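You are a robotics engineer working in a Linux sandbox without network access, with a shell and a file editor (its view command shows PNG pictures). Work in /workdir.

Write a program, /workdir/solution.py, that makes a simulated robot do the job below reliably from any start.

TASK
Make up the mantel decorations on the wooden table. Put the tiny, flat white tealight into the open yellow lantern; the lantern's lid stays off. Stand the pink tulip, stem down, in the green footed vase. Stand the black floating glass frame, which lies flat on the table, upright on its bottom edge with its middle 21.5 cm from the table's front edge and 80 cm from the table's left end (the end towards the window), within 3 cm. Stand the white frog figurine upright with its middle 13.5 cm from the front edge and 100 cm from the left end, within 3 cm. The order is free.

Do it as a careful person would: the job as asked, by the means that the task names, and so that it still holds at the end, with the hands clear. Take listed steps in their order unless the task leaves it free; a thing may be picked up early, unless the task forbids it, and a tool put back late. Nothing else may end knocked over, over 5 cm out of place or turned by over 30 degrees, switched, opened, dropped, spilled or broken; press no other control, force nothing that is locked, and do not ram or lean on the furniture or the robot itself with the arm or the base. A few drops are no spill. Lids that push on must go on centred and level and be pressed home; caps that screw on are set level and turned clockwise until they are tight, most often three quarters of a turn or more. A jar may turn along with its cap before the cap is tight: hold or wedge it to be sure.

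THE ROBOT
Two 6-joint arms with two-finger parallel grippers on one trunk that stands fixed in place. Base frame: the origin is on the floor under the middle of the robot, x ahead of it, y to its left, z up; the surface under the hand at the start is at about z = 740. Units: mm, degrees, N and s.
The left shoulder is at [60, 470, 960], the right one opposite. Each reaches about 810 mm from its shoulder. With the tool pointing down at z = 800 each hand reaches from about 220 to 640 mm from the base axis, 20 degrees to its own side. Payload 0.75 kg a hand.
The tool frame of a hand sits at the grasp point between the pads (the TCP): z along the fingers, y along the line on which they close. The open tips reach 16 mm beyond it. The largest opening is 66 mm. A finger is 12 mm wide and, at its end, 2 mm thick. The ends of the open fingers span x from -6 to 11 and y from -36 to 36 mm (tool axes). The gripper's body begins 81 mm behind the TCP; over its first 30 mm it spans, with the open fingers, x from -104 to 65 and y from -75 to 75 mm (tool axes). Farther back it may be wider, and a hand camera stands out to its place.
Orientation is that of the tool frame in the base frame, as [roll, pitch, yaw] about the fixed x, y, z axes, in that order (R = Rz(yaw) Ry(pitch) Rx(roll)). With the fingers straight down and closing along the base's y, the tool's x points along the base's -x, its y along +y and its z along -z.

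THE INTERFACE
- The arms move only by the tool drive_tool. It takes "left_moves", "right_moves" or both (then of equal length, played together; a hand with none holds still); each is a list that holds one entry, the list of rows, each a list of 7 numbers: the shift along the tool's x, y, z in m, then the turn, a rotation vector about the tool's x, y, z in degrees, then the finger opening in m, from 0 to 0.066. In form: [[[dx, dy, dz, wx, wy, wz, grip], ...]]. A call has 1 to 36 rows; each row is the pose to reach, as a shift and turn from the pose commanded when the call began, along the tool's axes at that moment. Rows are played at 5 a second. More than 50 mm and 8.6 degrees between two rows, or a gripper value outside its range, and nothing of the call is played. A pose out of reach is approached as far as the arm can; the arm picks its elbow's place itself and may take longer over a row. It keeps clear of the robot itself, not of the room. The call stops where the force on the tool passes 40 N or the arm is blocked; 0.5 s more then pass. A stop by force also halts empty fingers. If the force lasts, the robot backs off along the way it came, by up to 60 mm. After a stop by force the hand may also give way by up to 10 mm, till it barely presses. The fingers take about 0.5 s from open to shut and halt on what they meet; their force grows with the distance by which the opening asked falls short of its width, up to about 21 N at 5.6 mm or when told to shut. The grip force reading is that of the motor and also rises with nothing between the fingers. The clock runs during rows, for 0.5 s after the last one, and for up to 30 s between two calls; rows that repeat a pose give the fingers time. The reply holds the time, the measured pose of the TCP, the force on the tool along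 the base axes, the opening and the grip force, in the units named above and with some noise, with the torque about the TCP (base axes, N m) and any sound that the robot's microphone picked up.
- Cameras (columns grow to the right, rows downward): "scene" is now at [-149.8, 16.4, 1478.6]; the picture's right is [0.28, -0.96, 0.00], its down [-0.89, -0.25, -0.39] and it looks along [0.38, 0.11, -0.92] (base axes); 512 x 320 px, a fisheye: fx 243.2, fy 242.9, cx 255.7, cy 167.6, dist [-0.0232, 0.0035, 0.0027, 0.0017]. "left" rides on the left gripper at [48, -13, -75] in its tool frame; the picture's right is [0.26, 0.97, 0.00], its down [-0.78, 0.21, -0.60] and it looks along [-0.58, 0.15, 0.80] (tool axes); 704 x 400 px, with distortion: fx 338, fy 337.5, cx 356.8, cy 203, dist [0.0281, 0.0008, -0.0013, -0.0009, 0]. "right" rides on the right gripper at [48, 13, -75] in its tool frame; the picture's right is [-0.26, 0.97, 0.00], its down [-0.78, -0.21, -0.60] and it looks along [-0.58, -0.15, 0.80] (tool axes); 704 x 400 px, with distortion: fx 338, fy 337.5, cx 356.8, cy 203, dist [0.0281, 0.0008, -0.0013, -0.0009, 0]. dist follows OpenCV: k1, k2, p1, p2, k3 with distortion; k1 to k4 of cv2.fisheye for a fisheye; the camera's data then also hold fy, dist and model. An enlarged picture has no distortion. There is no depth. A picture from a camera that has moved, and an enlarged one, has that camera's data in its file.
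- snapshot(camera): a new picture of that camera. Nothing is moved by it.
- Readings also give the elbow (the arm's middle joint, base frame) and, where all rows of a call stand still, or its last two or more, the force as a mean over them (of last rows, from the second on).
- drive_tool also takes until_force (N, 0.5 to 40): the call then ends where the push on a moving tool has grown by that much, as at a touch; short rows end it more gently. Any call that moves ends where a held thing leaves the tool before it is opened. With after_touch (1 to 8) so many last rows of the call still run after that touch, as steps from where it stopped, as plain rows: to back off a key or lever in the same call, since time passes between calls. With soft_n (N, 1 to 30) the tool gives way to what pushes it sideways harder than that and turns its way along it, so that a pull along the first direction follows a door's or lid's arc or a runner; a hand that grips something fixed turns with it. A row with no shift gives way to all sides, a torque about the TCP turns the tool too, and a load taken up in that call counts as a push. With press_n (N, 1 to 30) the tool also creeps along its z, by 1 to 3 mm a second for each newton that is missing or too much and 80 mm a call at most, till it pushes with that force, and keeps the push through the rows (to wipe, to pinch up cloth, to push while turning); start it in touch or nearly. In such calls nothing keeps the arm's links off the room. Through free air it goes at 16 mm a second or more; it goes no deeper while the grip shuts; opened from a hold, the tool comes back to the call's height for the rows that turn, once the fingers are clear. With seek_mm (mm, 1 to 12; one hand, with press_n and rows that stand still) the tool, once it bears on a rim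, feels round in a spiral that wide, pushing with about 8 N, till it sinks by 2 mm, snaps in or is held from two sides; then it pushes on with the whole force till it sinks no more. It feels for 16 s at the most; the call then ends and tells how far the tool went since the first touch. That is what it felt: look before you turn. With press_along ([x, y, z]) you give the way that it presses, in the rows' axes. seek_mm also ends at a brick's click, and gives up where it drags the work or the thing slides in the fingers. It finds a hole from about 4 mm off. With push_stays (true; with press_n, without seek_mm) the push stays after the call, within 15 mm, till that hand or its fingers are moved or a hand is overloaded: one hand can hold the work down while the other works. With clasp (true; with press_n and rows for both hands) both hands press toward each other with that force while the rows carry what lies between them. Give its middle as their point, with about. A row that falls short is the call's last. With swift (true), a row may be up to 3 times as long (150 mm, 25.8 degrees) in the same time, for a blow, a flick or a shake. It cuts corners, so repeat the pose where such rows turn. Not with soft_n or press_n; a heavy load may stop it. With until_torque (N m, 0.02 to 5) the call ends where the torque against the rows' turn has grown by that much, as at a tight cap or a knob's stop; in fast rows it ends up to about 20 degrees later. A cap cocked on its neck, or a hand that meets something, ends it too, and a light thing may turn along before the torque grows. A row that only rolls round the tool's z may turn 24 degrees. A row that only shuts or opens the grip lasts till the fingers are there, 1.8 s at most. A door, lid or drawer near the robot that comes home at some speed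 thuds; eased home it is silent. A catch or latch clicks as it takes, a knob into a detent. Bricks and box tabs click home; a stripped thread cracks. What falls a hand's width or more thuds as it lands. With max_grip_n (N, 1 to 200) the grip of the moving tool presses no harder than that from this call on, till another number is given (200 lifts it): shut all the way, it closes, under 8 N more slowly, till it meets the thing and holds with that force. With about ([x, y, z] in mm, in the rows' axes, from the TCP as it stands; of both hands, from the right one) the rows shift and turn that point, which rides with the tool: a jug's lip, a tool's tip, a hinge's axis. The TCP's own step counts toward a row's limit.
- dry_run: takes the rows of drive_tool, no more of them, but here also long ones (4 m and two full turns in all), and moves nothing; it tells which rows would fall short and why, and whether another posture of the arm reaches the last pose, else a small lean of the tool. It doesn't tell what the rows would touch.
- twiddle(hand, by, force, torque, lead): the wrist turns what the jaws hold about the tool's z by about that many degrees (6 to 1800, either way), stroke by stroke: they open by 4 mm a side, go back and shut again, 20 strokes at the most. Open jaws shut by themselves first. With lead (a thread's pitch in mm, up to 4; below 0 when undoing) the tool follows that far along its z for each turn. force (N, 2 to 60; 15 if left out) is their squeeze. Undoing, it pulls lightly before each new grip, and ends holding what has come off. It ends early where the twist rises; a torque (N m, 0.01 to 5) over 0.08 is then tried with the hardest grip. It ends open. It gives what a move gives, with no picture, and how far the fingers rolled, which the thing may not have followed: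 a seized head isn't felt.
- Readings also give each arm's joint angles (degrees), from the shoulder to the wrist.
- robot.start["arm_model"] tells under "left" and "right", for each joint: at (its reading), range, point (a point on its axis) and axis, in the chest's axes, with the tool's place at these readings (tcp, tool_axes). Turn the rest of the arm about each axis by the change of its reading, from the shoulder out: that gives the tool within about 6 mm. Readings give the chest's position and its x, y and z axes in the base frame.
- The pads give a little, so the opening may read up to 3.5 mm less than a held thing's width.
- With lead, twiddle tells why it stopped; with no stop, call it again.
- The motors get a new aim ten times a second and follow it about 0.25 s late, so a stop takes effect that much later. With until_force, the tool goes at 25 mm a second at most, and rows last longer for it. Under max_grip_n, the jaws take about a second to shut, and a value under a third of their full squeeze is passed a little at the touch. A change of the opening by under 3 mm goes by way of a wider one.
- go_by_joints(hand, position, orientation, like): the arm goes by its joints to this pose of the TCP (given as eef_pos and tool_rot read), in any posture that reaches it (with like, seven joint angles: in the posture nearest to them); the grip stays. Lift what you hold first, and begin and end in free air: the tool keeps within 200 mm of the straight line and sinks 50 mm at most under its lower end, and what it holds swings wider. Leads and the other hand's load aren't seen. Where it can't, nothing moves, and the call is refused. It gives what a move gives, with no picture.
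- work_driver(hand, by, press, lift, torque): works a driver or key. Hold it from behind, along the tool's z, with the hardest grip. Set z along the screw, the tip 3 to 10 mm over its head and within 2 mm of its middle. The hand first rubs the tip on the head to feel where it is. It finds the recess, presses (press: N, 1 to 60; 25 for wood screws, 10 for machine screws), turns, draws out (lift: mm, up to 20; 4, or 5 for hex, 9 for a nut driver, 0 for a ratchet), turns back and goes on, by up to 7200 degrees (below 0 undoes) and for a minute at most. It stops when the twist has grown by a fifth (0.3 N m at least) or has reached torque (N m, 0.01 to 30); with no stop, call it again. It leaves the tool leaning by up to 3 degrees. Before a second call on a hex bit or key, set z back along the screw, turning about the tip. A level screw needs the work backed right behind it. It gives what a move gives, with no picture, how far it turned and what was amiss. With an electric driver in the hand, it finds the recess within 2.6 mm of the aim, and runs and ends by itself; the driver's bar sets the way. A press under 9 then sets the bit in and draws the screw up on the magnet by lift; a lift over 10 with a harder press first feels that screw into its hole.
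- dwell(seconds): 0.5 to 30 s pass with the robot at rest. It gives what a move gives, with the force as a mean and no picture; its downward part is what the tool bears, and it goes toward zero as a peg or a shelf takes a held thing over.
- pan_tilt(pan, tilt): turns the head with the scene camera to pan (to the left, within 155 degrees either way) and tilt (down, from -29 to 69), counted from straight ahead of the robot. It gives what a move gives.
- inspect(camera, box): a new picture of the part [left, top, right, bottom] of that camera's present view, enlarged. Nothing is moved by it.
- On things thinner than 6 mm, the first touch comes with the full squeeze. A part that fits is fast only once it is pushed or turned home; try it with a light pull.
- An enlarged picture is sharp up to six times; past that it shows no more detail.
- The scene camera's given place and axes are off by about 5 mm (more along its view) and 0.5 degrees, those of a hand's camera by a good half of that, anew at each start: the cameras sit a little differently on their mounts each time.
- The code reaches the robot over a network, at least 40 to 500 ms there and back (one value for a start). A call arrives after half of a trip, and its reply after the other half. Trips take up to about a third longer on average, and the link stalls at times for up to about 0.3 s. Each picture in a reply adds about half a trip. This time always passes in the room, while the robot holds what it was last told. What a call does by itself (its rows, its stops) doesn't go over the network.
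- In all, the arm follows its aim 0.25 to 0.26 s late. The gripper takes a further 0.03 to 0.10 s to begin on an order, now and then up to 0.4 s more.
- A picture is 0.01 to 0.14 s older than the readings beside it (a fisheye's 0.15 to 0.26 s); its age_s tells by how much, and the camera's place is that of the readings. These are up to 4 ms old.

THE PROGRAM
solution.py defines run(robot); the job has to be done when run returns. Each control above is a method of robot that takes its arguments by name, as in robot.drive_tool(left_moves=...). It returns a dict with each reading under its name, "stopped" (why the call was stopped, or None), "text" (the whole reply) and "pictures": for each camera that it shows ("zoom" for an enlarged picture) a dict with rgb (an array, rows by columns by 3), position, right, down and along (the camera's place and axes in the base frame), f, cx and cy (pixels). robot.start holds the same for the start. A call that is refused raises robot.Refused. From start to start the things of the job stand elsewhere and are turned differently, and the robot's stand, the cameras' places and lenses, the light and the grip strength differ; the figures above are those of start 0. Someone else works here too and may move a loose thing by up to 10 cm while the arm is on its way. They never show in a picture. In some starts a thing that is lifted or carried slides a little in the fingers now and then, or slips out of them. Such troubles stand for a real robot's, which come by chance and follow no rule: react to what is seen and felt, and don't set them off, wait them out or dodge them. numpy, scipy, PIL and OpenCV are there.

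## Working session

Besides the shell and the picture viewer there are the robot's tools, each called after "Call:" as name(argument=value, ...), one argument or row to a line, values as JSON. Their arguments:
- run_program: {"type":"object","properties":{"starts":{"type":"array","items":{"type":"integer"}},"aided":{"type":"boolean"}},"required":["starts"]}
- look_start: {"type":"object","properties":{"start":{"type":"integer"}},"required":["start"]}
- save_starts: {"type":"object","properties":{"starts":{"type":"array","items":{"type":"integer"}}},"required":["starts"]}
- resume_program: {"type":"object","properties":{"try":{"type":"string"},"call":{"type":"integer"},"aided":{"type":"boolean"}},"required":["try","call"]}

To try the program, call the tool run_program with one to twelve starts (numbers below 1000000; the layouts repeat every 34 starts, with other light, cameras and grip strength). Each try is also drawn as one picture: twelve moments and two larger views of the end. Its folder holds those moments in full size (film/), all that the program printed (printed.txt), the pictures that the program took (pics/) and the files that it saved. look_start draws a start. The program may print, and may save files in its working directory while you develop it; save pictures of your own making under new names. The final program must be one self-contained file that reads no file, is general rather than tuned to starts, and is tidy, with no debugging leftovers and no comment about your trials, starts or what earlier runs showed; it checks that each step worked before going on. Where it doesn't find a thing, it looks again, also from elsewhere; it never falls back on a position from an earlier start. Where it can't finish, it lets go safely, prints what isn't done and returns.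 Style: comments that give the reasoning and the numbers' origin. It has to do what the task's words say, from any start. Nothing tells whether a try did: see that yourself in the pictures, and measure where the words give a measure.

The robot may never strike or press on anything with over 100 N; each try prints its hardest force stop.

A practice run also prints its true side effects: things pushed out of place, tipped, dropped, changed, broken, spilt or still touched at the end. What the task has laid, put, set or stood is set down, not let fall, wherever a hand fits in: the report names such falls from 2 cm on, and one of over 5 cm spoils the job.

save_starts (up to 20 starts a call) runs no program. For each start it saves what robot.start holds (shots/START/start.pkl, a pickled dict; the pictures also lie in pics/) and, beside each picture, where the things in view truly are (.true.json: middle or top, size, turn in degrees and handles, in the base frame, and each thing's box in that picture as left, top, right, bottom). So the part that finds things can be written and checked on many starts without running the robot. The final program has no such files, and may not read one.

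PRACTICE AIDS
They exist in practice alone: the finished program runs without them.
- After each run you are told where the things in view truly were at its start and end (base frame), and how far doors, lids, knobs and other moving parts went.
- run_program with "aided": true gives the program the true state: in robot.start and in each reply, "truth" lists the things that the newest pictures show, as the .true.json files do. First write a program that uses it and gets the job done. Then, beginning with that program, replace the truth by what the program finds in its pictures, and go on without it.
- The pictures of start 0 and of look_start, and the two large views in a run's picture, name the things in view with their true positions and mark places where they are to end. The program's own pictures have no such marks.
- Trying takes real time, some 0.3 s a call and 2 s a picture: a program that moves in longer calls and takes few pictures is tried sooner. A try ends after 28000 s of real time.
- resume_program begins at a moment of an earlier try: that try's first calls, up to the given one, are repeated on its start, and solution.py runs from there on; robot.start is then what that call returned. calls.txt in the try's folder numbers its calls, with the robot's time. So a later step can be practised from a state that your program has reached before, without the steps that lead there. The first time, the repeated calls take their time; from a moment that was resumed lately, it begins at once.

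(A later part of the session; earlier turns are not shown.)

```bash
cd /workdir && ls && wc -l src/*.py && cat mk.sh && cat src/a_core.py
```

```text
__pycache__
dev
mk.sh
mont.py
pics
runs
shots
solution.py
src
src_v1
start0
tab.py
   622 src/a_core.py
   196 src/b_shapes.py
   435 src/c_seeing.py
   150 src/d_room.py
   332 src/e_plans.py
   435 src/f_job.py
  2170 total
cd /workdir; if [ "$1" = dev ]; then cat src/*.py dev/wrap.py > solution.py; else cat src/*.py > solution.py; fi; python -m py_compile solution.py && python -m pyflakes solution.py 2>/dev/null; wc -l solution.py
from contextlib import suppress
from itertools import product
from typing import NamedTuple

import cv2
import numpy as np
from scipy.optimize import least_squares, minimize
from scipy.spatial.transform import Rotation

TABLE_Z = 740.0                   # height of the table top, from the robot's description
UP = np.array([0.0, 0.0, 1.0])
DOWN = np.diag([-1.0, 1.0, -1.0])  # tool axes with the fingers down, closing along y
WIDE = 66.0                       # largest opening
FULL_SQUEEZE = 200                # as max_grip_n: no limit


class Trouble(Exception):
    """A step did not work out; the caller looks again and retries or gives up."""


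# ---------------------------------------------------------------- geometry

def rot_x(deg):
    c, s = np.cos(np.radians(deg)), np.sin(np.radians(deg))
    return np.array([[1, 0, 0], [0, c, -s], [0, s, c]])


def rot_y(deg):
    c, s = np.cos(np.radians(deg)), np.sin(np.radians(deg))
    return np.array([[c, 0, s], [0, 1, 0], [-s, 0, c]])


def rot_z(deg):
    c, s = np.cos(np.radians(deg)), np.sin(np.radians(deg))
    return np.array([[c, -s, 0], [s, c, 0], [0, 0, 1]])


def turn(vector):
    """Rotation matrix of a rotation vector in degrees."""
    return cv2.Rodrigues(np.radians(np.asarray(vector, float)))[0]


def turn_vector(matrix):
    return Rotation.from_matrix(matrix).as_rotvec(degrees=True)


def norm(v):
    return float(np.linalg.norm(v))


def unit(v):
    return np.asarray(v, float) / (norm(v) + 1e-12)


def heading(v):
    return float(np.degrees(np.arctan2(v[1], v[0])))


def wrap(deg, period=360.0):
    return (deg + period / 2) % period - period / 2


def angle_between(a, b):
    return float(np.degrees(np.arccos(np.clip(unit(a) @ unit(b), -1, 1))))


def at_height(xy, z):
    return np.array([xy[0], xy[1], z], float)


class Pose(NamedTuple):
    """A place, and axes as the columns of a matrix; a @ b is b given in a's frame."""

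    position: np.ndarray
    axes: np.ndarray = np.eye(3)

    def __matmul__(self, other):
        return Pose(self.apply(other.position), self.axes @ other.axes)

    def apply(self, points):
        return np.asarray(points, float) @ self.axes.T + self.position

    def local(self, points):
        return (np.asarray(points, float) - self.position) @ self.axes

    def inverse(self):
        return Pose(self.local(np.zeros(3)), self.axes.T)

    def shifted(self, shift):
        return Pose(self.position + np.asarray(shift, float), self.axes)

    def turned(self, matrix, about=None):
        about = self.position if about is None else about
        return Pose(about + matrix @ (self.position - about), matrix @ self.axes)


def lengths(vectors):
    return np.sqrt(np.einsum("ij,ij->i", vectors, vectors))


def to_segments(points, starts, ends):
    """For each segment (rows) and point: the distance, and how far along (0 to 1) the nearest spot is."""
    way = ends - starts
    span = (way ** 2).sum(1, keepdims=True) + 1e-9
    onto = way @ points.T - (way * starts).sum(1, keepdims=True)
    along = np.clip(onto / span, 0, 1)
    square = lengths(points) ** 2 - 2 * starts @ points.T + (starts ** 2).sum(1, keepdims=True)
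    return np.sqrt(np.abs(square + along * (along * span - 2 * onto))), along


def to_box(points, low, high):
    return lengths(np.maximum(0, np.maximum(low - points, points - high)))


# -------------------------------------------------------------- kinematics

# Link lengths and joint ranges are those of robot.start["arm_model"], without its locked
# third joint. The left arm is the mirror image of the right one.
UPPER_ARM = np.array([59.55, 0.0, 300.0])
FOREARM = 300.0
HAND = 199.7
JOINT_RANGE = np.array([[-175, 175], [-104, 70], [2, 178], [-175, 175], [-105, 126], [-175, 175.0]])
MIRROR = {"left": -1, "right": 1}
PARK = np.array([0.0, -45, 110, 0, 113, 0])  # hand high beside the head camera's view of the table


def shoulder(side):
    return np.array([60.0, -470.0 * MIRROR[side], 960.0])


def chain(side, q):
    """Elbow, wrist, TCP and tool axes at the six joint angles q."""
    s = MIRROR[side]
    axes = rot_z(s * q[0]) @ rot_y(q[1])
    elbow = shoulder(side) + axes @ UPPER_ARM
    axes = axes @ rot_y(q[2])
    wrist = elbow + axes[:, 2] * FOREARM
    axes = axes @ rot_z(s * q[3]) @ rot_y(q[4]) @ rot_z(s * q[5])
    return elbow, wrist, wrist + axes[:, 2] * HAND, axes


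def forward(side, q):
    return chain(side, q)[2:]


def inverse(side, tcp, axes, like):
    """Joint angles (elbow up, wrist nearest to `like`) for a pose, or None.

    Seven degrees are kept from each stop, for the joints' zero errors and friction, and the
    elbow stays bent by 14 degrees, where the arm still follows a straight line well.
    """
    s = MIRROR[side]
    wrist = tcp - axes[:, 2] * HAND - shoulder(side)
    upper = norm(UPPER_ARM)
    cosine = (wrist @ wrist - upper ** 2 - FOREARM ** 2) / (2 * upper * FOREARM)
    if not -1 < cosine < np.cos(np.radians(14)):
        return None
    bend = np.arccos(cosine)
    kink = np.degrees(np.arctan2(UPPER_ARM[0], UPPER_ARM[2]))
    lean = np.degrees(np.arctan2(np.hypot(wrist[0], wrist[1]), wrist[2])
                      - np.arctan2(FOREARM * np.sin(bend), upper + FOREARM * np.cos(bend)))
    m = (rot_z(heading(wrist)) @ rot_y(lean + np.degrees(bend))).T @ axes
    found = []
    for flip in (1, -1):
        q = np.array([s * heading(wrist), lean - kink, np.degrees(bend) + kink,
                      s * heading(flip * m[:2, 2]),
                      flip * np.degrees(np.arccos(np.clip(m[2, 2], -1, 1))),
                      s * heading([-flip * m[2, 0], flip * m[2, 1]])])
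        if np.all(q > JOINT_RANGE[:, 0] + 7) and np.all(q < JOINT_RANGE[:, 1] - 7):
            found.append(q)
    return min(found, key=lambda q: np.abs(q - like).sum()) if found else None


def straight(side, q, tcp, axes, step=15.0):
    """Joint path along a straight line from the joint angles q to a pose, or None."""
    tcp0, axes0 = forward(side, q)
    swing = turn_vector(axes0.T @ axes)
    count = int(max(norm(tcp - tcp0) / step, norm(swing) / 4)) + 1
    path = []
    for t in np.arange(1, count + 1) / count:
        nxt = inverse(side, tcp0 + t * (tcp - tcp0), axes0 @ turn(t * swing), q)
        if nxt is None or np.abs(nxt - q).max() > 25:   # out of reach, or the wrist would flip
            return None
        q = nxt
        path.append(q)
    return path


def joint_line(q0, q1, step=3.0):
    count = int(np.abs(q1 - q0).max() / step) + 1
    return [q0 + (q1 - q0) * t for t in np.arange(1, count + 1) / count]


def joint_lag(side, q):
    """Sag and friction of the soft joints in degrees: a joint rests at command + sag -+ friction.

    The figures were fitted to the readings after to-and-fro moves of each joint. Only the
    shoulder's depend much on posture, through the torque of the arm's weight (N m).
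    """
    elbow, wrist, tcp, _ = chain(side, q)
    out = rot_z(MIRROR[side] * q[0])[:, 0]
    lever = (np.array([elbow, wrist, tcp]) - shoulder(side)) @ out / 1000
    torque = lever @ [8.2, 8.0, 3.5]
    sag = np.array([0, 0.2 + 0.155 * torque, 0.5, 0, 0, 0])
    friction = np.array([0.22, 0.52 + 0.095 * abs(torque), 0.48, 0.22, 0.3, 0.2])
    return sag, friction


class Arm:
    """One arm, driven in true joint angles: the readings plus the calibrated zero errors."""

    def __init__(self, robot, side):
        self.robot, self.side = robot, side
        self.zero = np.zeros(6)    # true minus read joint angles
        self.mount = np.zeros(6)   # the hand camera's shift and turn on its mount, in tool axes
        self.drift = np.zeros(6)   # sag beyond joint_lag, learnt on the way; a load shows here
        self.grip = WIDE
        self.squeeze = FULL_SQUEEZE
        self.command = None        # the joint command that the next rows count from
        self.trail = []            # true joint angles passed since the last grasp
        self._read(robot.start)

    def _read(self, reply):
        self.read = np.delete(np.array(reply[self.side + "_joint angles"], float), 2)
        self.width = float(reply[self.side + "_width"])
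        self.force = np.array(reply[self.side + "_wrist_force"], float)

    @property
    def q(self):
        return self.read + self.zero

    @property
    def tcp(self):
        return forward(self.side, self.q)[0]

    @property
    def pose(self):
        return Pose(*forward(self.side, self.q))

    def anchor(self, q=None):
        """Make the command known, at the start and after a stop, by sending the arm where it is.

        With true joint angles q, the arm goes there by its joints instead.
        """
        read = self.read if q is None else q - self.zero
        self.command = read - joint_lag(self.side, read)[0] - self.drift
        tcp, axes = forward(self.side, self.command)
        try:
            self._read(self.robot.go_by_joints(
                hand=self.side, position=tcp.tolist(),
                orientation=Rotation.from_matrix(axes).as_euler("xyz", degrees=True).tolist(),
                like=np.insert(self.command, 2, 0).tolist()))
        except self.robot.Refused:
            pass   # the estimate is within the joints' friction, and `drift` takes up the rest

    def _play(self, commands, **options):
        """Send joint commands as rows of drive_tool; return why it stopped early, or None."""
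        aims, commands = [self.command, *commands], []
        for a, b in zip(aims, aims[1:]):   # a row may take 50 mm and 8.6 degrees
            step = Pose(*forward(self.side, a)).inverse() @ Pose(*forward(self.side, b))
            count = int(max(norm(step.position) / 42, norm(turn_vector(step.axes)) / 7.5)) + 1
            commands += [a + (b - a) * t for t in np.arange(1, count + 1) / count]
        for first in range(0, len(commands), 36):
            part = commands[first:first + 36]
            tcp0, axes0 = forward(self.side, self.command)
            rows = []
            for q in part:
                tcp, axes = forward(self.side, q)
                rows.append([*(axes0.T @ (tcp - tcp0) / 1000).tolist(),
                             *turn_vector(axes0.T @ axes).tolist(), self.grip / 1000])
            try:
                reply = self.robot.drive_tool(**{self.side + "_moves": [rows]}, **options)
            except self.robot.Refused as refusal:
                raise Trouble(f"a move of the {self.side} arm was refused: {refusal}") from None
            self._read(reply)
            self.command = part[-1]
            if reply["stopped"]:
                self.anchor()
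                return reply["stopped"]
        return None

    def follow(self, path, speed=150.0, learn=True):
        """Run through true joint angles at about `speed` mm/s, leading each joint by its lag."""
        knots = np.array([self.q, *path]) - self.zero
        poses = [forward(self.side, q) for q in knots]
        # A row lasts 0.2 s. Turns count 5 mm a degree, and 30 mm a row (so 6 degrees) leaves
        # room under drive_tool's limits for the lead.
        spans = [max(norm(b[0] - a[0]), 5 * norm(turn_vector(a[1].T @ b[1])), 4 * np.abs(d).max(), 1e-6)
                 for a, b, d in zip(poses, poses[1:], np.diff(knots, axis=0))]
        length = np.r_[0, np.cumsum(spans)]
        stride = min(0.2 * speed, 30.0)
        marks = np.linspace(0, length[-1], int(length[-1] / stride) + 2)
        if length[-1] > 2 * stride > 20:   # ease in and out
            marks = np.sort(np.r_[marks, 0.3 * marks[1], marks[-1] - 0.3 * marks[1]])
        points = np.array([np.interp(marks, length, knots[:, j]) for j in range(6)]).T
        commands, way, held = [], np.zeros(6), points[0].copy()
        for q in points[1:]:
            moving = np.abs(q - held) > 0.08   # about one step of the joints' encoders
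            way[moving] = np.sign(q - held)[moving]
            held[moving] = q[moving]
            sag, friction = joint_lag(self.side, q)
            commands.append(q - sag - self.drift + way * friction)
        stopped = self._play(commands + commands[-1:])
        if stopped:
            self.trail += path[:int(np.argmin([norm(q - self.q) for q in path]))]
            raise Trouble(f"the {self.side} arm was stopped: {stopped}")
        self.trail += path
        miss = self.read - points[-1]
        if norm(self.tcp - forward(self.side, path[-1])[0]) > 22:   # twice the worst sag
            self.anchor()
            raise Trouble(f"the {self.side} arm fell short of its aim")
        if learn and np.abs(miss).max() < 3:   # more is no sag: a contact, or another posture
            self.drift = np.clip(self.drift + 0.6 * np.abs(way) * miss, -2, 2)

    def move(self, pose, speed=150.0, within=None, learn=True):
        """Go straight to a pose; with `within` (mm), correct until the TCP is that near."""
        for _ in range(3 if within else 1):
            if within and norm(self.tcp - pose.position) <= within:
                return
            path = straight(self.side, self.q, *pose)
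            if path is None:
                raise Trouble(f"the {self.side} arm cannot reach {np.round(pose.position)}")
            self.follow(path, speed, learn)

    def lower(self, pose):
        """Go down to a pose, or till something in the way bears the hand.

        Friction can hold a loaded arm back by a centimetre, so the aim goes on in steps of 4 mm
        for as long as the TCP is too high and still follows. The soft arm gives 1 to 2 N a mm.
        """
        height = np.inf
        for beyond in (0, 4, 8, 12):
            self.move(pose.shifted(-beyond * UP), 25, learn=False)
            if self.tcp[2] < pose.position[2] + 1.5 or self.tcp[2] > height - 1.2:
                return
            height = self.tcp[2]

    def relax(self):
        """Neither press nor bear a load any more, so that the hand stays put when it opens."""
        self.drift = np.zeros(6)
        self.follow([self.q], learn=False)

    def set_grip(self, opening, squeeze=FULL_SQUEEZE):
        """Tell the fingers an opening in mm, and a force in N not to pass; return the width they stop at."""
        options = {"max_grip_n": squeeze} if squeeze != self.squeeze else {}
        self.grip, self.squeeze = float(np.clip(opening, 0, WIDE)), squeeze
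        self._play([self.command] * (2 if squeeze == FULL_SQUEEZE else 8), **options)
        return self.width

    def rest(self, seconds=0.5):
        self._read(self.robot.dwell(seconds=seconds))


# ----------------------------------------------------------------- cameras

class View:
    """A picture with its camera's place; `axes` has the rows right, down and along."""

    def __init__(self, picture):
        self.rgb = np.asarray(picture["rgb"])
        self.position = np.array(picture["position"], float)
        self.axes = np.array([picture["right"], picture["down"], picture["along"]], float)
        self.focal = np.array([picture["f"], picture.get("fy", picture["f"])], float)
        self.centre = np.array([picture["cx"], picture["cy"]], float)
        self.dist = picture.get("dist")
        self.fisheye = picture.get("model") == "fisheye"
        self.given = self.position, self.axes

    def _lens(self, xy):
        if self.dist is None:
            return xy
        k, r2 = self.dist, (xy ** 2).sum(1, keepdims=True)
        if self.fisheye:
            r = np.sqrt(r2) + 1e-9
            t = np.arctan(r)
            return xy / r * t * (1 + k[0] * t ** 2 + k[1] * t ** 4 + k[2] * t ** 6 + k[3] * t ** 8)
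        skew = np.array([k[3], k[2]])
        return xy * (1 + k[0] * r2 + k[1] * r2 ** 2 + k[4] * r2 ** 3 + 2 * (xy @ skew)[:, None]) + r2 * skew

    def depth(self, points):
        return (np.atleast_2d(points) - self.position) @ self.axes[2]

    def pixels(self, points):
        local = (np.atleast_2d(points) - self.position) @ self.axes.T
        xy = np.clip(local[:, :2] / np.maximum(local[:, 2:], 1.0), -4, 4)
        return self._lens(xy) * self.focal + self.centre

    def rays(self, pixels):
        seen = (np.atleast_2d(pixels) - self.centre) / self.focal
        xy = seen.copy()
        for _ in range(6):
            xy += seen - self._lens(xy)
        return np.c_[xy, np.ones(len(xy))] @ self.axes

    def on_level(self, pixels, z):
        return hit_level(self.position, self.rays(pixels), z)

    def shows(self, points, margin=2):
        uv = self.pixels(points)
        size = np.array(self.rgb.shape[1::-1])
        return np.all((uv >= margin) & (uv <= size - 1 - margin), axis=1) & (self.depth(points) > 10)


def hit_level(origin, rays, z):
    return origin + rays * ((z - origin[2]) / rays[:, 2])[:, None]


def sample(image, pixels):
    """Bilinear values of an image at pixels of shape (rows, columns, 2)."""
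    return cv2.remap(image, pixels.astype(np.float32), None, cv2.INTER_LINEAR)


def place_hand_view(view, side, read, zero, mount):
    """True place and axes of a hand camera that was read at the joint angles `read`."""
    tcp0, axes0 = forward(side, read)
    tcp, axes = forward(side, read + zero)
    position, camera = view.given
    return (tcp + axes @ (axes0.T @ (position - tcp0) + mount[:3]),
            camera @ axes0 @ (axes @ turn(mount[3:])).T)


def place_head_view(view, error):
    position, camera = view.given
    return position + error[:3], camera @ turn(error[3:]).T


# The table map is a top view at 1 mm a pixel: rows along x, columns along y. It covers
# all of the table that the hand cameras see.
MAP_ORIGIN = np.array([140.0, -950.0])
MAP_SHAPE = (720, 1900)


def top_view(view, origin=MAP_ORIGIN, shape=MAP_SHAPE, z=TABLE_Z):
    """The picture projected on a level plane, and where that is valid."""
    grid = np.mgrid[:shape[0], :shape[1]].reshape(2, -1).T + origin
    points = np.c_[grid, np.full(len(grid), z)]
    uv = view.pixels(points)
    valid = np.all((uv >= 2) & (uv <= np.array(view.rgb.shape[1::-1]) - 3), axis=1)
    return sample(view.rgb, uv.reshape(*shape, 2)), valid.reshape(shape)


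def mosaic(tiles):
    """Head pictures joined on the table map, as one view straight down; black where none shows."""
    image = np.zeros((*MAP_SHAPE, 3), np.uint8)
    for tile in tiles:
        part, inside = top_view(tile)
        image[inside] = np.maximum(part[inside], 1)
    position = np.mean([tile.position for tile in tiles], axis=0)
    cy, cx = position[:2] - MAP_ORIGIN
    return View({"rgb": image, "position": position, "right": (0, 1, 0), "down": (1, 0, 0), "along": -UP,
                 "f": position[2] - TABLE_Z, "cx": cx, "cy": cy})


def grain(image, valid):
    """Fine detail at even contrast, so that two cameras' pictures of the wood compare."""
    weight = valid.astype(np.float32)
    grey = np.log(image.astype(np.float32).mean(2) + 8) * weight
    fine, coarse = (cv2.GaussianBlur(grey, (0, 0), s) / (cv2.GaussianBlur(weight, (0, 0), s) + 1e-4)
                    for s in (0.9, 4))
    detail = (fine - coarse) * weight
    return detail / np.sqrt(cv2.GaussianBlur(detail ** 2, (0, 0), 6) + 0.008 ** 2)


def match_grain(view, table_grain, search, tolerance):
    """Pairs of table points, as a hand view and as the map place them; None if too few agree.

    Things that stand up from the table do not fit the plane's homography and drop out.
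    """
    half = 16
    middle = view.on_level(view.centre, TABLE_Z)[0, :2] * 0.6 + view.position[:2] * 0.4
    low = np.clip(np.round(middle - MAP_ORIGIN - 380), 0, np.array(MAP_SHAPE) - 100).astype(int)
    shape = tuple(np.minimum(760, np.array(MAP_SHAPE) - low))
    image, valid = top_view(view, MAP_ORIGIN + low, shape)
    lit = image.max(2) > 0.45 * np.median(image[valid].max(1)) if valid.any() else valid
    valid &= cv2.erode(lit.astype(np.uint8), np.ones((7, 7))) > 0   # leaves out the black fingers
    own = grain(image, valid)
    filled = cv2.blur(valid.astype(np.float32), (2 * half + 1,) * 2)
    pairs = []
    for i in range(half, shape[0] - half, 20):
        for j in range(half, shape[1] - half, 20):
            if filled[i, j] < 0.9:
                continue
            a, b = np.maximum(low + [i, j] - half - search, 0)
            c, d = low + [i, j] + half + search + 1
            score = cv2.matchTemplate(table_grain[a:c, b:d], own[i - half:i + half + 1, j - half:j + half + 1],
                                      cv2.TM_CCOEFF_NORMED)
            _, best, _, (v, u) = cv2.minMaxLoc(score)
            if best > 0.45 and 0 < u < score.shape[0] - 1 and 0 < v < score.shape[1] - 1:
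                peak = [0.5 * (lo - hi) / (lo - 2 * best + hi - 1e-9)
                        for lo, hi in ((score[u - 1, v], score[u + 1, v]), (score[u, v - 1], score[u, v + 1]))]
                pairs.append([low[0] + i, low[1] + j, a + u + half + peak[0], b + v + half + peak[1]])
    if len(pairs) < 25:
        return None
    pairs = np.array(pairs).reshape(-1, 2, 2) + MAP_ORIGIN
    agree = cv2.findHomography(pairs[:, 0], pairs[:, 1], cv2.RANSAC, tolerance, maxIters=4000)[1]
    if agree is None or agree.sum() < 25:
        return None
    pairs = pairs[agree.ravel() > 0]
    return np.concatenate([pairs, np.full((len(pairs), 2, 1), TABLE_Z)], axis=2)


class Eyes:
    """The three cameras, calibrated against each other and the arms on the table's wood grain.

    The hands lie degrees from where they are read, mostly through zero errors of the joints.
    A patch of grain seen by a hand camera and by the head camera must be one point of the
    table; from some hundred such points come the zero errors and the cameras' mounting errors.
    """

    def __init__(self, robot, arms):
        self.robot, self.arms = robot, arms
        self.error = np.zeros(6)   # the head camera's shift and turn, in base axes
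        self.sightings = []
        robot.pan_tilt(pan=0, tilt=52)   # centres the table's front half; the head then stays put
        self.whole = View(robot.snapshot(camera="scene")["pictures"]["scene"])

    def _enlarge(self, camera, whole, points, least):
        """An enlarged picture round some points, of a box that is at least 2 x `least` pixels wide."""
        uv = whole.pixels(points)
        size = np.array(whole.rgb.shape[1::-1])
        half = min(max(least, np.ptp(uv, axis=0).max() / 2 + 4), size.min() / 2 - 1)
        middle = np.clip((uv.min(0) + uv.max(0)) / 2, half, size - half)
        box = [int(v) for v in (*(middle - half), *(middle + half))]
        return View(self.robot.inspect(camera=camera, box=box)["pictures"]["zoom"])

    def zoom(self, points, least=50):
        """An enlarged head picture; 2 x 50 pixels give five times, which is 0.7 mm a pixel."""
        view = self._enlarge("scene", self.whole, points, least)
        view.position, view.axes = place_head_view(view, self.error)
        return view

    def hand(self, arm, points=None):
        """A hand camera's picture, or an enlarged one round some points."""
        def placed(view):
            view.position, view.axes = place_hand_view(view, arm.side, arm.read, arm.zero, arm.mount)
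            return view

        view = placed(View(self.robot.snapshot(camera=arm.side)["pictures"][arm.side]))
        return view if points is None else placed(self._enlarge(arm.side, view, points, 50))

    def survey(self):
        """Enlarged pictures of the whole table, and the map of its grain as the head is read."""
        self.tiles = [self.zoom([260, -800, TABLE_Z])] + self.scan()
        rgb = mosaic(self.tiles).rgb
        self.grain = grain(rgb, rgb.max(2) > 0)

    def scan(self):
        """Two rows of enlarged pictures along the table; each covers some 40 cm."""
        return [self.zoom([x, y, TABLE_Z]) for x in (660, 340) for y in (-520, 680, -220, 380, 80)]

    def sight(self, arm, view):
        """Match a hand view with the map and keep 50 of the pairs for the calibration."""
        probe = View.__new__(View)
        probe.__dict__.update(view.__dict__)
        # Six degrees are 50 mm on the table from the hands' height: search wide, then narrow.
        for search, tolerance in ((64, 4.0), (12, 2.0), (4, 1.5)):
            pairs = match_grain(probe, self.grain, search, tolerance)
            if pairs is None:
                return False
            position, axes = probe.position, probe.axes
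            rays = (pairs[:, 0] - position) @ axes.T

            def misfit(x):
                seen = hit_level(position + x[:3], rays @ axes @ turn(x[3:]).T, TABLE_Z)
                return np.r_[(seen - pairs[:, 1])[:, :2].ravel(), x / 20]

            x = least_squares(misfit, np.zeros(6), loss="soft_l1").x
            probe.position, probe.axes = position + x[:3], axes @ turn(x[3:]).T
        keep = np.linspace(0, len(pairs) - 1, min(50, len(pairs))).astype(int)
        self.sightings.append((arm, arm.read.copy(), view, rays[keep], pairs[keep, 1] - self.whole.given[0]))
        return True

    def calibrate(self):
        """Fit all errors to the sightings; return the misfit on the table in mm (rms).

        The spreads are the description's: head 5 mm and 0.5 degrees, hand cameras half of that,
        joints some degrees. Each sighting also gets 0.15 degrees of play in every joint.
        """
        sides = list(self.arms)
        spread = np.r_[5, 5, 7, [0.5] * 3, ([1, 1, 1, 2.5, 2.5, 2.5] + [2.5] * 3 + [0.25] * 3) * 2,
                       [0.15] * 6 * len(self.sightings)]
        x = np.zeros(len(spread))
        x[:30] = np.r_[self.error, np.concatenate([np.r_[self.arms[s].zero, self.arms[s].mount] for s in sides])]

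        def misfit(sighting, v):
            arm, read, view, rays, head_rays = sighting
            position, axes = place_hand_view(view, arm.side, read, v[6:12] + v[18:], v[12:18])
            by_head = hit_level(self.whole.given[0] + v[:3], head_rays @ turn(v[3:6]).T, TABLE_Z)
            return (hit_level(position, rays @ axes, TABLE_Z) - by_head)[:, :2].ravel()

        for _ in range(5):   # Gauss-Newton; a match is good to 0.5 mm, stray ones are played down
            normal, slope, errors = np.diag(spread ** -2.0), x / spread ** 2, []
            for n, sighting in enumerate(self.sightings):
                own = 6 + 12 * sides.index(sighting[0].side)
                used = np.r_[0:6, own:own + 12, 30 + 6 * n:36 + 6 * n]
                e = misfit(sighting, x[used])
                jacobian = np.array([misfit(sighting, x[used] + d) - e for d in np.eye(24) * 0.01]).T / 0.01
                weight = 4 / (1 + (e / max(0.7, 2 * np.median(np.abs(e)))) ** 2)
                normal[np.ix_(used, used)] += jacobian.T @ (jacobian * weight[:, None])
                slope[used] += jacobian.T @ (e * weight)
                errors.append(e)
            x -= np.linalg.solve(normal, slope)
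        self.error = x[:6]
        for n, side in enumerate(sides):
            self.arms[side].zero, self.arms[side].mount = np.split(x[6 + 12 * n:18 + 12 * n], 2)
        for view in (self.whole, *self.tiles):
            view.position, view.axes = place_head_view(view, self.error)
        return float(np.sqrt(np.mean(np.concatenate(errors) ** 2)))


# Poses for the calibration: TCP, the fingers' lean from straight down (a rotation vector) and the
# turn about them. They vary every joint, and keep the hand 6 cm above the lantern (z = 955).
SIGHTS = {
    "left": [((330, 480, 1060), (0, 0, 0), 0), ((260, 420, 1040), (0, 25, 0), -70),
             ((400, 300, 1040), (25, 0, 0), 60), ((400, 60, 1050), (-20, -15, 0), -30),
             ((330, 120, 1040), (0, 10, 0), -130), ((330, 330, 1060), (-30, 0, 0), 30),
             ((300, 300, 1040), (0, -30, 0), 150)],
    "right": [((300, -480, 1000), (0, 0, 0), 0), ((260, -420, 960), (0, 25, 0), 70),
              ((380, -330, 1000), (-25, 0, 0), -60), ((400, -120, 1030), (20, -15, 0), 30),
              ((330, -160, 1020), (0, 10, 0), 130), ((330, -330, 1000), (30, 0, 0), -30),
              ((300, -300, 1000), (0, -30, 0), -150)],
}
```

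```bash
cd /workdir && cat src/b_shapes.py && cat src/d_room.py
```

```text
# ------------------------------------------------------------------ shapes

def spread_on_sphere(count):
    """Evenly spread unit vectors (a Fibonacci spiral), 3 % long so that their hull fits the ball."""
    z = 1 - (2 * np.arange(count) + 1) / count
    around = np.arange(count) * np.pi * (3 - np.sqrt(5))
    return 1.03 * np.c_[np.sqrt(1 - z ** 2) * np.cos(around), np.sqrt(1 - z ** 2) * np.sin(around), z]


SPHERE = spread_on_sphere(40)
CIRCLE = np.array([rot_z(a)[:, 0] for a in range(0, 360, 10)])


def box(x, y, z):
    """The eight corners of a box with these ranges."""
    return np.array([[a, b, c] for a in x for b in y for c in z], float)


def skin(corners, spacing):
    """Points about `spacing` apart on the faces of a solid whose corners are ordered as in box."""
    grid = corners.reshape(2, 2, 2, 3)
    for axis in range(3):
        near, far = grid.take([0], axis), grid.take([1], axis)
        count = int(np.linalg.norm(far - near, axis=-1).max() / spacing) + 2
        grid = np.concatenate([near + t * (far - near) for t in np.linspace(0, 1, count)], axis)
    outer = np.ones(grid.shape[:3], bool)
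    outer[1:-1, 1:-1, 1:-1] = False
    return grid[outer]


class Shape:
    """A thing's form in its own axes: convex parts, each a colour (or None) and corner points.

    `rests` are its poses on a level surface at the origin. `girth` is half its usual thickness.
    """

    is_round = False
    pointer = (1, 0, 0)   # a direction that lies about level in every rest, and so tells the turn

    def __init__(self, parts, rests, girth):
        self.parts, self.rests, self.girth = parts, rests, girth
        self.points = np.concatenate([points for _, points in parts])
        self.middle, self.reach = self.points.mean(0), lengths(self.points).max()
        self.colours = sorted({colour for colour, _ in parts if colour})
        # About 120 probes inside the coloured parts, shared out by size, serve the coarse search.
        rng = np.random.default_rng(0)
        sizes = np.array([np.sort(np.ptp(p, axis=0))[1:].prod() * bool(c) for c, p in parts])
        self.probes = []
        for (colour, points), count in zip(parts, np.ceil(120 * sizes / sizes.sum()).astype(int)):
            a, b = rng.choice(points, (2, count))
            inner = 0.85 * (a + rng.random((count, 1)) * (b - a)) + 0.15 * points.mean(0)
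            self.probes += [(colour, point) for point in inner]


class Turned(Shape):
    """A shell that is round about z, from its outline of (radius, height) and its wall thickness."""

    is_round = True

    def __init__(self, colour, outline, wall=0.0, bare=0):
        """The first `bare` stretches of the outline do not have the colour."""
        self.outline, self.wall = np.array(outline, float), wall
        self.radius, self.height = self.outline.max(0)
        rings = [CIRCLE * r + UP * z for r, z in self.outline]
        parts = [(colour if n >= bare else None, np.r_[a, b]) for n, (a, b) in enumerate(zip(rings, rings[1:]))]
        super().__init__(parts, [Pose(np.zeros(3))], self.radius)

    def distance(self, points):
        flat = np.c_[np.hypot(points[:, 0], points[:, 1]), points[:, 2]]
        inside = flat[:, 0] < np.interp(flat[:, 1], self.outline[:, 1], self.outline[:, 0])
        return to_segments(flat, self.outline[:-1], self.outline[1:])[0].min(0) - self.wall * inside


class Limbs(Shape):
    """Chains of balls (x, y, z, radius), each chain with a colour and a flattening along z."""

    def __init__(self, chains, rests, girth):
        links = [(colour, flat, a, b) for colour, flat, balls in chains for a, b in zip(balls, balls[1:])]
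        self.starts, self.ends = (np.array([link[n] for link in links], float) for n in (2, 3))
        super().__init__([(colour, np.concatenate([SPHERE * [1, 1, flat] * r + centre for *centre, r in pair]))
                          for colour, flat, *pair in links], rests, girth)

    def distance(self, points):
        gap, along = to_segments(points, self.starts[:, :3], self.ends[:, :3])
        return (gap - self.starts[:, 3:] - along * (self.ends - self.starts)[:, 3:]).min(0)


class PictureFrame(Shape):
    """x runs across, y to the top edge and z out of the face; the origin is the middle."""

    HALF = np.array([83.5, 114.0, 15.5])
    RAIL = 17.0
    GLASS = 1.5   # the front pane's face
    FLAT = Pose(UP * HALF[2], rot_z(-90))
    STANDING = Pose(UP * HALF[1], rot_y(-90) @ rot_z(-90))

    def __init__(self):
        x, y, z = self.HALF
        rails = [box((s * x, s * (x - self.RAIL)), (-y, y), (-z, z)) for s in (1, -1)]
        rails += [box((-x, x), (s * y, s * (y - self.RAIL)), (-z, z)) for s in (1, -1)]
        # The photo's green field lies below its sky: that tells the bottom edge from the top.
        super().__init__([("black", skin(rail, 32)) for rail in rails]
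                         + [("green", box((-48, 48), (-45, 5), (0, 1))), (None, box((-x, x), (-y, y), (0, 1)))],
                         [self.FLAT, self.STANDING], 40)

    def distance(self, points):
        return to_box(points, -self.HALF, self.HALF)


# All sizes are in mm, measured on the things themselves in calibrated pictures.
LANTERN = Turned("yellow", [(52, 0), (55.5, 6), (56, 215)], wall=6)
LID = Turned("yellow", [(57, 0), (57, 10), (44, 36), (15, 55), (15, 80), (0, 96)])
VASE = Turned("green", [(42, 0), (42, 10), (32, 25), (44, 50), (53, 80), (49, 110), (33, 140), (29, 155),
                        (35, 176)], wall=4)
VASE_FLOOR = 25.0   # inside, above the table
TEALIGHT = Turned("white", [(19, 0), (19, 14), (0, 14)], bare=1)   # the metal cup mirrors the wood
FRAME = PictureFrame()

# The origin is the middle of the bloom, and x runs from the stem to it. Lying on its bloom and
# the stem's end, the tulip slopes by 3 degrees; it may lie rolled by any angle.
STEM_END = np.array([-236.0, 2.0, 0.0])
STEM = [(-234, 2, 0, 2.7), (-196, -3.5, 0, 2.7), (-156, -7, 0, 2.7), (-120, -7.7, 0, 2.7), (-80, -5, 0, 2.7),
        (-24, 0.5, 0, 2.7)]
BARE_STEM = np.array([(x, np.interp(x, *np.array(STEM).T[:2]), 0) for x in range(-230, -135, 6)])
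PETALS = ("pink", 1, [(-14, 0.5, 0, 10), (-3, 0, 0, 15), (14, 0, 0, 13.5)])
BLOOM = Limbs([PETALS], [], 15)
TULIP = Limbs([("green", 1, STEM),
               ("green", 0.25, [(-132, -10, 0, 1), (-84, -15, 0, 7), (-35, -22.5, 0, 1)]),
               ("green", 0.25, [(-110, -4, 0, 1), (-72, 6, 0, 6), (-35, 21, 0, 1)]),
               PETALS],
              [Pose(UP * 15, rot_y(-3) @ rot_x(roll)) for roll in (0, 90, 180)], 15)
TULIP.probes = Limbs([("green", 1, STEM), PETALS], [], 15).probes   # the leaves may stand on edge
TULIP.pointer = BARE_STEM.mean(0)

# The origin is on the table under the middle of the frog, which looks along -x. It sits so far
# back that a tilt of 6 degrees tips it over. Lying, it rolls on its round body by up to 30 degrees.
FROG_HEAD = np.array([4.0, 15.0, 80.0])
FROG_LEG = [(-19, 47, 12), (-28, -16, 7)]   # the knee and the ankle of the folded leg
FROG_BELLY = np.array([1.0, 12.0, 32.0])
FROG = Limbs([("white", 1, [(*FROG_BELLY, 28), (6, 16, 53, 20), (4, 16, 83, 18), (-4, 5, 86, 10)]),
              ("white", 1, [(-1, 24, 97, 6), (9, 7, 98, 6)]),
              ("white", 1, [(8, 27, 55, 11), (6, 35, 31, 12)]),
              ("white", 1, [(-8, 21, 17, 16), (-17, 52, 13, 11), (-27, 27, 10, 8), (-28, -20, 7, 7)]),
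              ("white", 1, [(8, 0, 16, 12), (11, -26, 15, 10), (11, -53, 8, 7), (8, -49, 65, 6), (23, -49, 69, 4)]),
              ("white", 1, [(8, -2, 52, 8), (13, -42, 42, 6)])],
             [Pose(np.zeros(3))] + [Pose(UP * 29, rot_y(tilt) @ rot_z(roll)) @ Pose(-FROG_BELLY)
                                    for tilt, roll in ((92, 0), (97, -28), (-105, 0))], 45)
FROG.pointer = (0, 1, 0)

# A finger's sections as (z, inner face, outer face, half width), the faces counted from the
# half opening; then the gripper's rail, hand camera, side block, motor and wrist. Tool axes.
FINGER_SECTIONS = [(16, 0, 2, 5), (0, 0.5, 8, 10), (-20, 2.5, 17, 17), (-48, 6, 27, 28), (-78, 7, 27, 21)]
FINGER = [np.concatenate([box((-w, w), (inner, outer), [z]) for z, inner, outer, w in pair])
          for pair in zip(FINGER_SECTIONS, FINGER_SECTIONS[1:])]
GRIPPER = [box((-22, 17), (-76, 76), (-100, -75)), box((17, 62), (-24, 24), (-100, -70)),
           box((-112, -60), (-22, 22), (-135, -95)), box((-60, 15), (-22, 22), (-135, -95)),
           box((-35, 35), (-35, 35), (-215, -135))]
HAND_CAMERA = np.array([48.0, 0.0, -75.0])
FINGERTIP = 16.0     # beyond the TCP
LINK_RADIUS = 38.0   # of the forearm and the upper arm
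TABLE_TOP = skin(box((300, 800), (-950, 650), (TABLE_Z, TABLE_Z)), 100)   # roughly, for any stand of the robot
PLATE = np.array([(-200.0, -610, 600), (178, 610, 830)])   # the robot's base plate, in the base frame

# The back of the table belongs to other things, which the cameras do not follow. These boxes
# keep the hands off them: (mm from the front edge), (mm from the left end), height.
KEEP_OUT = [((294, 900), (450, 508), 88),       # cream candle
            ((315, 900), (330, 490), 122),      # green candle, and both flames
            ((305, 900), (0, 260), 160),        # clock
            ((362, 900), (1055, 1120), 235),    # wooden frame, which stands at a slant
            ((350, 900), (1120, 1180), 235),
            ((338, 900), (1180, 1245), 235),
            ((270, 900), (1280, 1800), 40),     # sponge
            ((410, 900), (1480, 1800), 150),    # printer
            ((480, 900), (0, 1800), 250),       # bottle and photo stand
            ((600, 900), (0, 1800), 1500),      # shelf
            ((-600, 900), (-600, -200), 1500)]  # wall with the window
CLEAR_TOP = skin(box((0, 330), (-1750, 0), (0, 0)), 60)   # the front of the table, from its front left corner
KEEP_OUT_CORNERS = [np.array([depth, from_left, (-100, height)], float).T for depth, from_left, height in KEEP_OUT]


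def both_fingers(points, opening):
    one = points + [0, opening / 2, 0]
    return [one, one * [1, -1, 1]]


def arm_parts(arm, fingers_only=False):
    """The convex parts of an arm as it stands, in the base frame."""
    elbow, wrist, tcp, axes = chain(arm.side, arm.q)
    tool = Pose(tcp, axes)
    parts = [tool.apply(finger) for part in FINGER for finger in both_fingers(part, arm.width)]
    if not fingers_only:
        joints = [SPHERE * (LINK_RADIUS + 8) + joint for joint in (shoulder(arm.side), elbow, wrist)]
        parts += [tool.apply(part) for part in GRIPPER] + [np.r_[a, b] for a, b in zip(joints, joints[1:])]
    return parts


# ---------------------------------------------------------------- planning

ROOMY = 18.0      # a gap that needs no bettering: the hand strays by a few mm when it goes slowly
TIGHT = 3.0       # the least gap that is accepted
OPEN_AIR = 45.0   # from this gap on, the hand may swing and go fast
STEP = 16.0       # between the poses of a way that are checked
FINGER_SKIN = np.unique(np.concatenate([skin(part, 11) for part in FINGER]).round(), axis=0)
GRIPPER_SKIN = np.concatenate([skin(part, 18) for part in GRIPPER])


class Way(NamedTuple):
    """A way between a pose of the tool and open air."""

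    pose: Pose
    path: list   # joint angles, from the pose outwards in steps of STEP
    gap: float
    merit: float


class Mover:
    """Plans for one arm, with its fingers at an opening and perhaps a load held with some grasp."""

    def __init__(self, scene, side, opening, spared=(), load=None, grasp=None):
        """Fingers and load may touch the table; the `spared` things too, but only the load if there is one."""
        self.scene, self.side, self.spared, self.load = scene, side, spared, load
        self.body = np.concatenate([GRIPPER_SKIN, *both_fingers(FINGER_SKIN, opening)])
        self.first_free = 10 + len(self.body) if load else 0   # of the points in `gaps`
        if load:   # where it touches something already, the points next to those keep it from going on
            points = load.shape.points[::3]
            clear = scene.room(load.pose.apply(points), load) > TIGHT + 2
            self.body = np.concatenate([self.body, grasp.local(points[clear])])

    def gaps(self, q):
        """The least distances (mm, up to 60) of arm and load: to what they must not touch, and to all."""
        elbow, wrist, tcp, axes = chain(self.side, q)
        links = elbow + np.outer(np.arange(10) / 9, wrist - elbow)
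        points = np.concatenate([links, Pose(tcp, axes).apply(self.body)])
        radii = np.r_[[LINK_RADIUS] * 10, np.zeros(len(self.body))]
        heights = points[:, 2] - radii - TABLE_Z
        hard, soft = [60.0, heights[:10 + len(GRIPPER_SKIN)].min()], [heights.min()]
        for thing in self.scene.known():
            near = np.flatnonzero(lengths(points - thing.pose.position) - radii < thing.shape.reach + 60)
            if len(near) and thing is not self.load:
                gap = thing.shape.distance(thing.pose.local(points[near])) - radii[near]
                soft.append(gap.min())
                hard.append(gap[near < self.first_free].min(initial=60) if thing in self.spared else gap.min())
        on_table = self.scene.table.local(points) * [1, -1, 1]
        extent = np.array([(min(column) - 100, max(column) + 100) for column in on_table[::8].T.tolist()]).T
        for low, high in KEEP_OUT_CORNERS:
            if np.all(low < extent[1]) and np.all(high > extent[0]):
                hard.append((to_box(on_table, low, high) - radii).min())
        # The robot itself: upper arm, forearm, both pedestals and the head's mast. Its own
        # parts move together, so half the gap will do.
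        posts = np.array([shoulder("left"), shoulder("right"), (-170, 0, 1500)])
        gap = to_segments(points[10:][self.body[:, 2] > -135][::2], np.array([elbow, elbow, *posts]),
                          np.array([shoulder(self.side), wrist, *posts * [1, 1, 0]]))[0]
        hard.append(2 * (gap.min(1) - [60, 40, 90, 90, 90]).min())
        # The robot guards its plate by its readings, which are up to 10 mm off there.
        hard.append((to_box(points, *PLATE) - radii).min() - 10)
        return min(hard), min(hard + soft)

    def out_from(self, q, direction):
        """The way from the joint angles q towards open air, as far as the arm reaches.

        Fingers that straddle a thing, or point down, first draw back along themselves.
        """
        start = pose = Pose(*forward(self.side, q))
        drawing = start.axes[2, 2] < -0.7 or self.spared and not self.load
        path, gap, free = [q], 60.0, self.gaps(q)[1]
        while free < OPEN_AIR and len(path) < 28:
            pose = backed_off(pose, STEP) if drawing and len(path) == 1 else pose.shifted(direction * STEP)
            step = straight(self.side, path[-1], *pose)
            if step is None:
                break
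            path.append(step[-1])
            here, free = self.gaps(step[-1])
            gap = min(gap, here)
        return Way(start, path, gap, min(gap, ROOMY) - (OPEN_AIR - min(free, OPEN_AIR)) / 3)

    def best_out(self, q, directions=None, enough=ROOMY):
        """Of the ways out, the best: upwards, back along the fingers, or up and towards the robot."""
        tcp, axes = forward(self.side, q)
        homewards = unit((shoulder(self.side) - tcp) * [1, 1, 0])
        best = None
        for direction in directions or (UP, -axes[:, 2], unit(UP - [0.3, 0, 0]), unit(UP + 0.4 * homewards)):
            way = self.out_from(q, direction)
            if best is None or way.merit > best.merit + 0.5:
                best = way
            if best.merit >= enough - 0.5:
                break
        return best

    def best_way(self, options, directions=None):
        """The best way to any of the (tool pose, cost in mm of gap) on offer; None if all are too tight."""
        ranked = []
        for pose, cost in options:
            q = inverse(self.side, *pose, PARK)
            if q is not None:
                gap = min(self.gaps(q)[0], ROOMY)
                if gap >= TIGHT:
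                    ranked.append((gap, cost + posture_cost(q), q))
        best = None
        for gap, cost, q in sorted(ranked, key=lambda entry: entry[1] - entry[0]):
            if best is not None and gap - cost <= best.merit:
                break
            way = self.best_out(q, directions, gap)
            way = way._replace(gap=min(way.gap, gap), merit=min(way.merit, gap) - cost)
            if way.gap >= TIGHT and (best is None or way.merit > best.merit):
                best = way
        return best

    def trace(self, q, poses):
        """The joint path from q straight through some tool poses, and its least gap; or None."""
        path = [q]
        for pose in poses:
            step = straight(self.side, path[-1], *pose)
            if step is None:
                return None
            path += step
        return path, min(self.gaps(q)[0] for q in path[1:])

    def route(self, start, goal):
        """A joint path through open air: direct, with the arm raised, or by a detour."""
        need = min(28.0, self.gaps(start)[1] - 2, self.gaps(goal)[1] - 2)
        rng = np.random.default_rng(0)
        lift = np.array([0, -1.0, 0, 0, 0, 0])   # at the shoulder: up and back
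        detours = [[start + a * lift, goal + b * lift] for a, b in
                   ((0, 0), (10, 0), (0, 10), (10, 10), (25, 10), (10, 25), (25, 25))]
        detours += [[start + a * lift, PARK, goal + a * lift] for a in (0, 10, 25)]
        detours += [[start + a * lift, (start + goal) / 2 + 15 * lift + rng.normal(0, 25, 6), goal + b * lift]
                    for a, b in rng.choice([0, 10, 25], (200, 2))]
        for detour in detours:
            stops = [start, *np.clip(detour, JOINT_RANGE[:, 0] + 5, JOINT_RANGE[:, 1] - 5), goal]
            path = [q for a, b in zip(stops, stops[1:]) for q in joint_line(a, b, 2.0)]
            if all(self.gaps(q)[1] >= need for q in path[4::5] + path):
                return path
        raise Trouble(f"the {self.side} arm finds no free route")


def backed_off(pose, distance):
    return pose.shifted(-distance * pose.axes[:, 2])


def posture_cost(q):
    """In mm of gap: for a twisted wrist, a joint near its stop, and a straight elbow or wrist."""
    to_stop = np.minimum(q - JOINT_RANGE[:, 0], JOINT_RANGE[:, 1] - q).min()
    return (0.012 * np.abs(q[3:] - [0, 50, 0]).sum() + 0.5 * max(0, 14 - to_stop)
            + 0.2 * max(0, 55 - q[2]) + 0.3 * max(0, 20 - abs(q[4])))
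```

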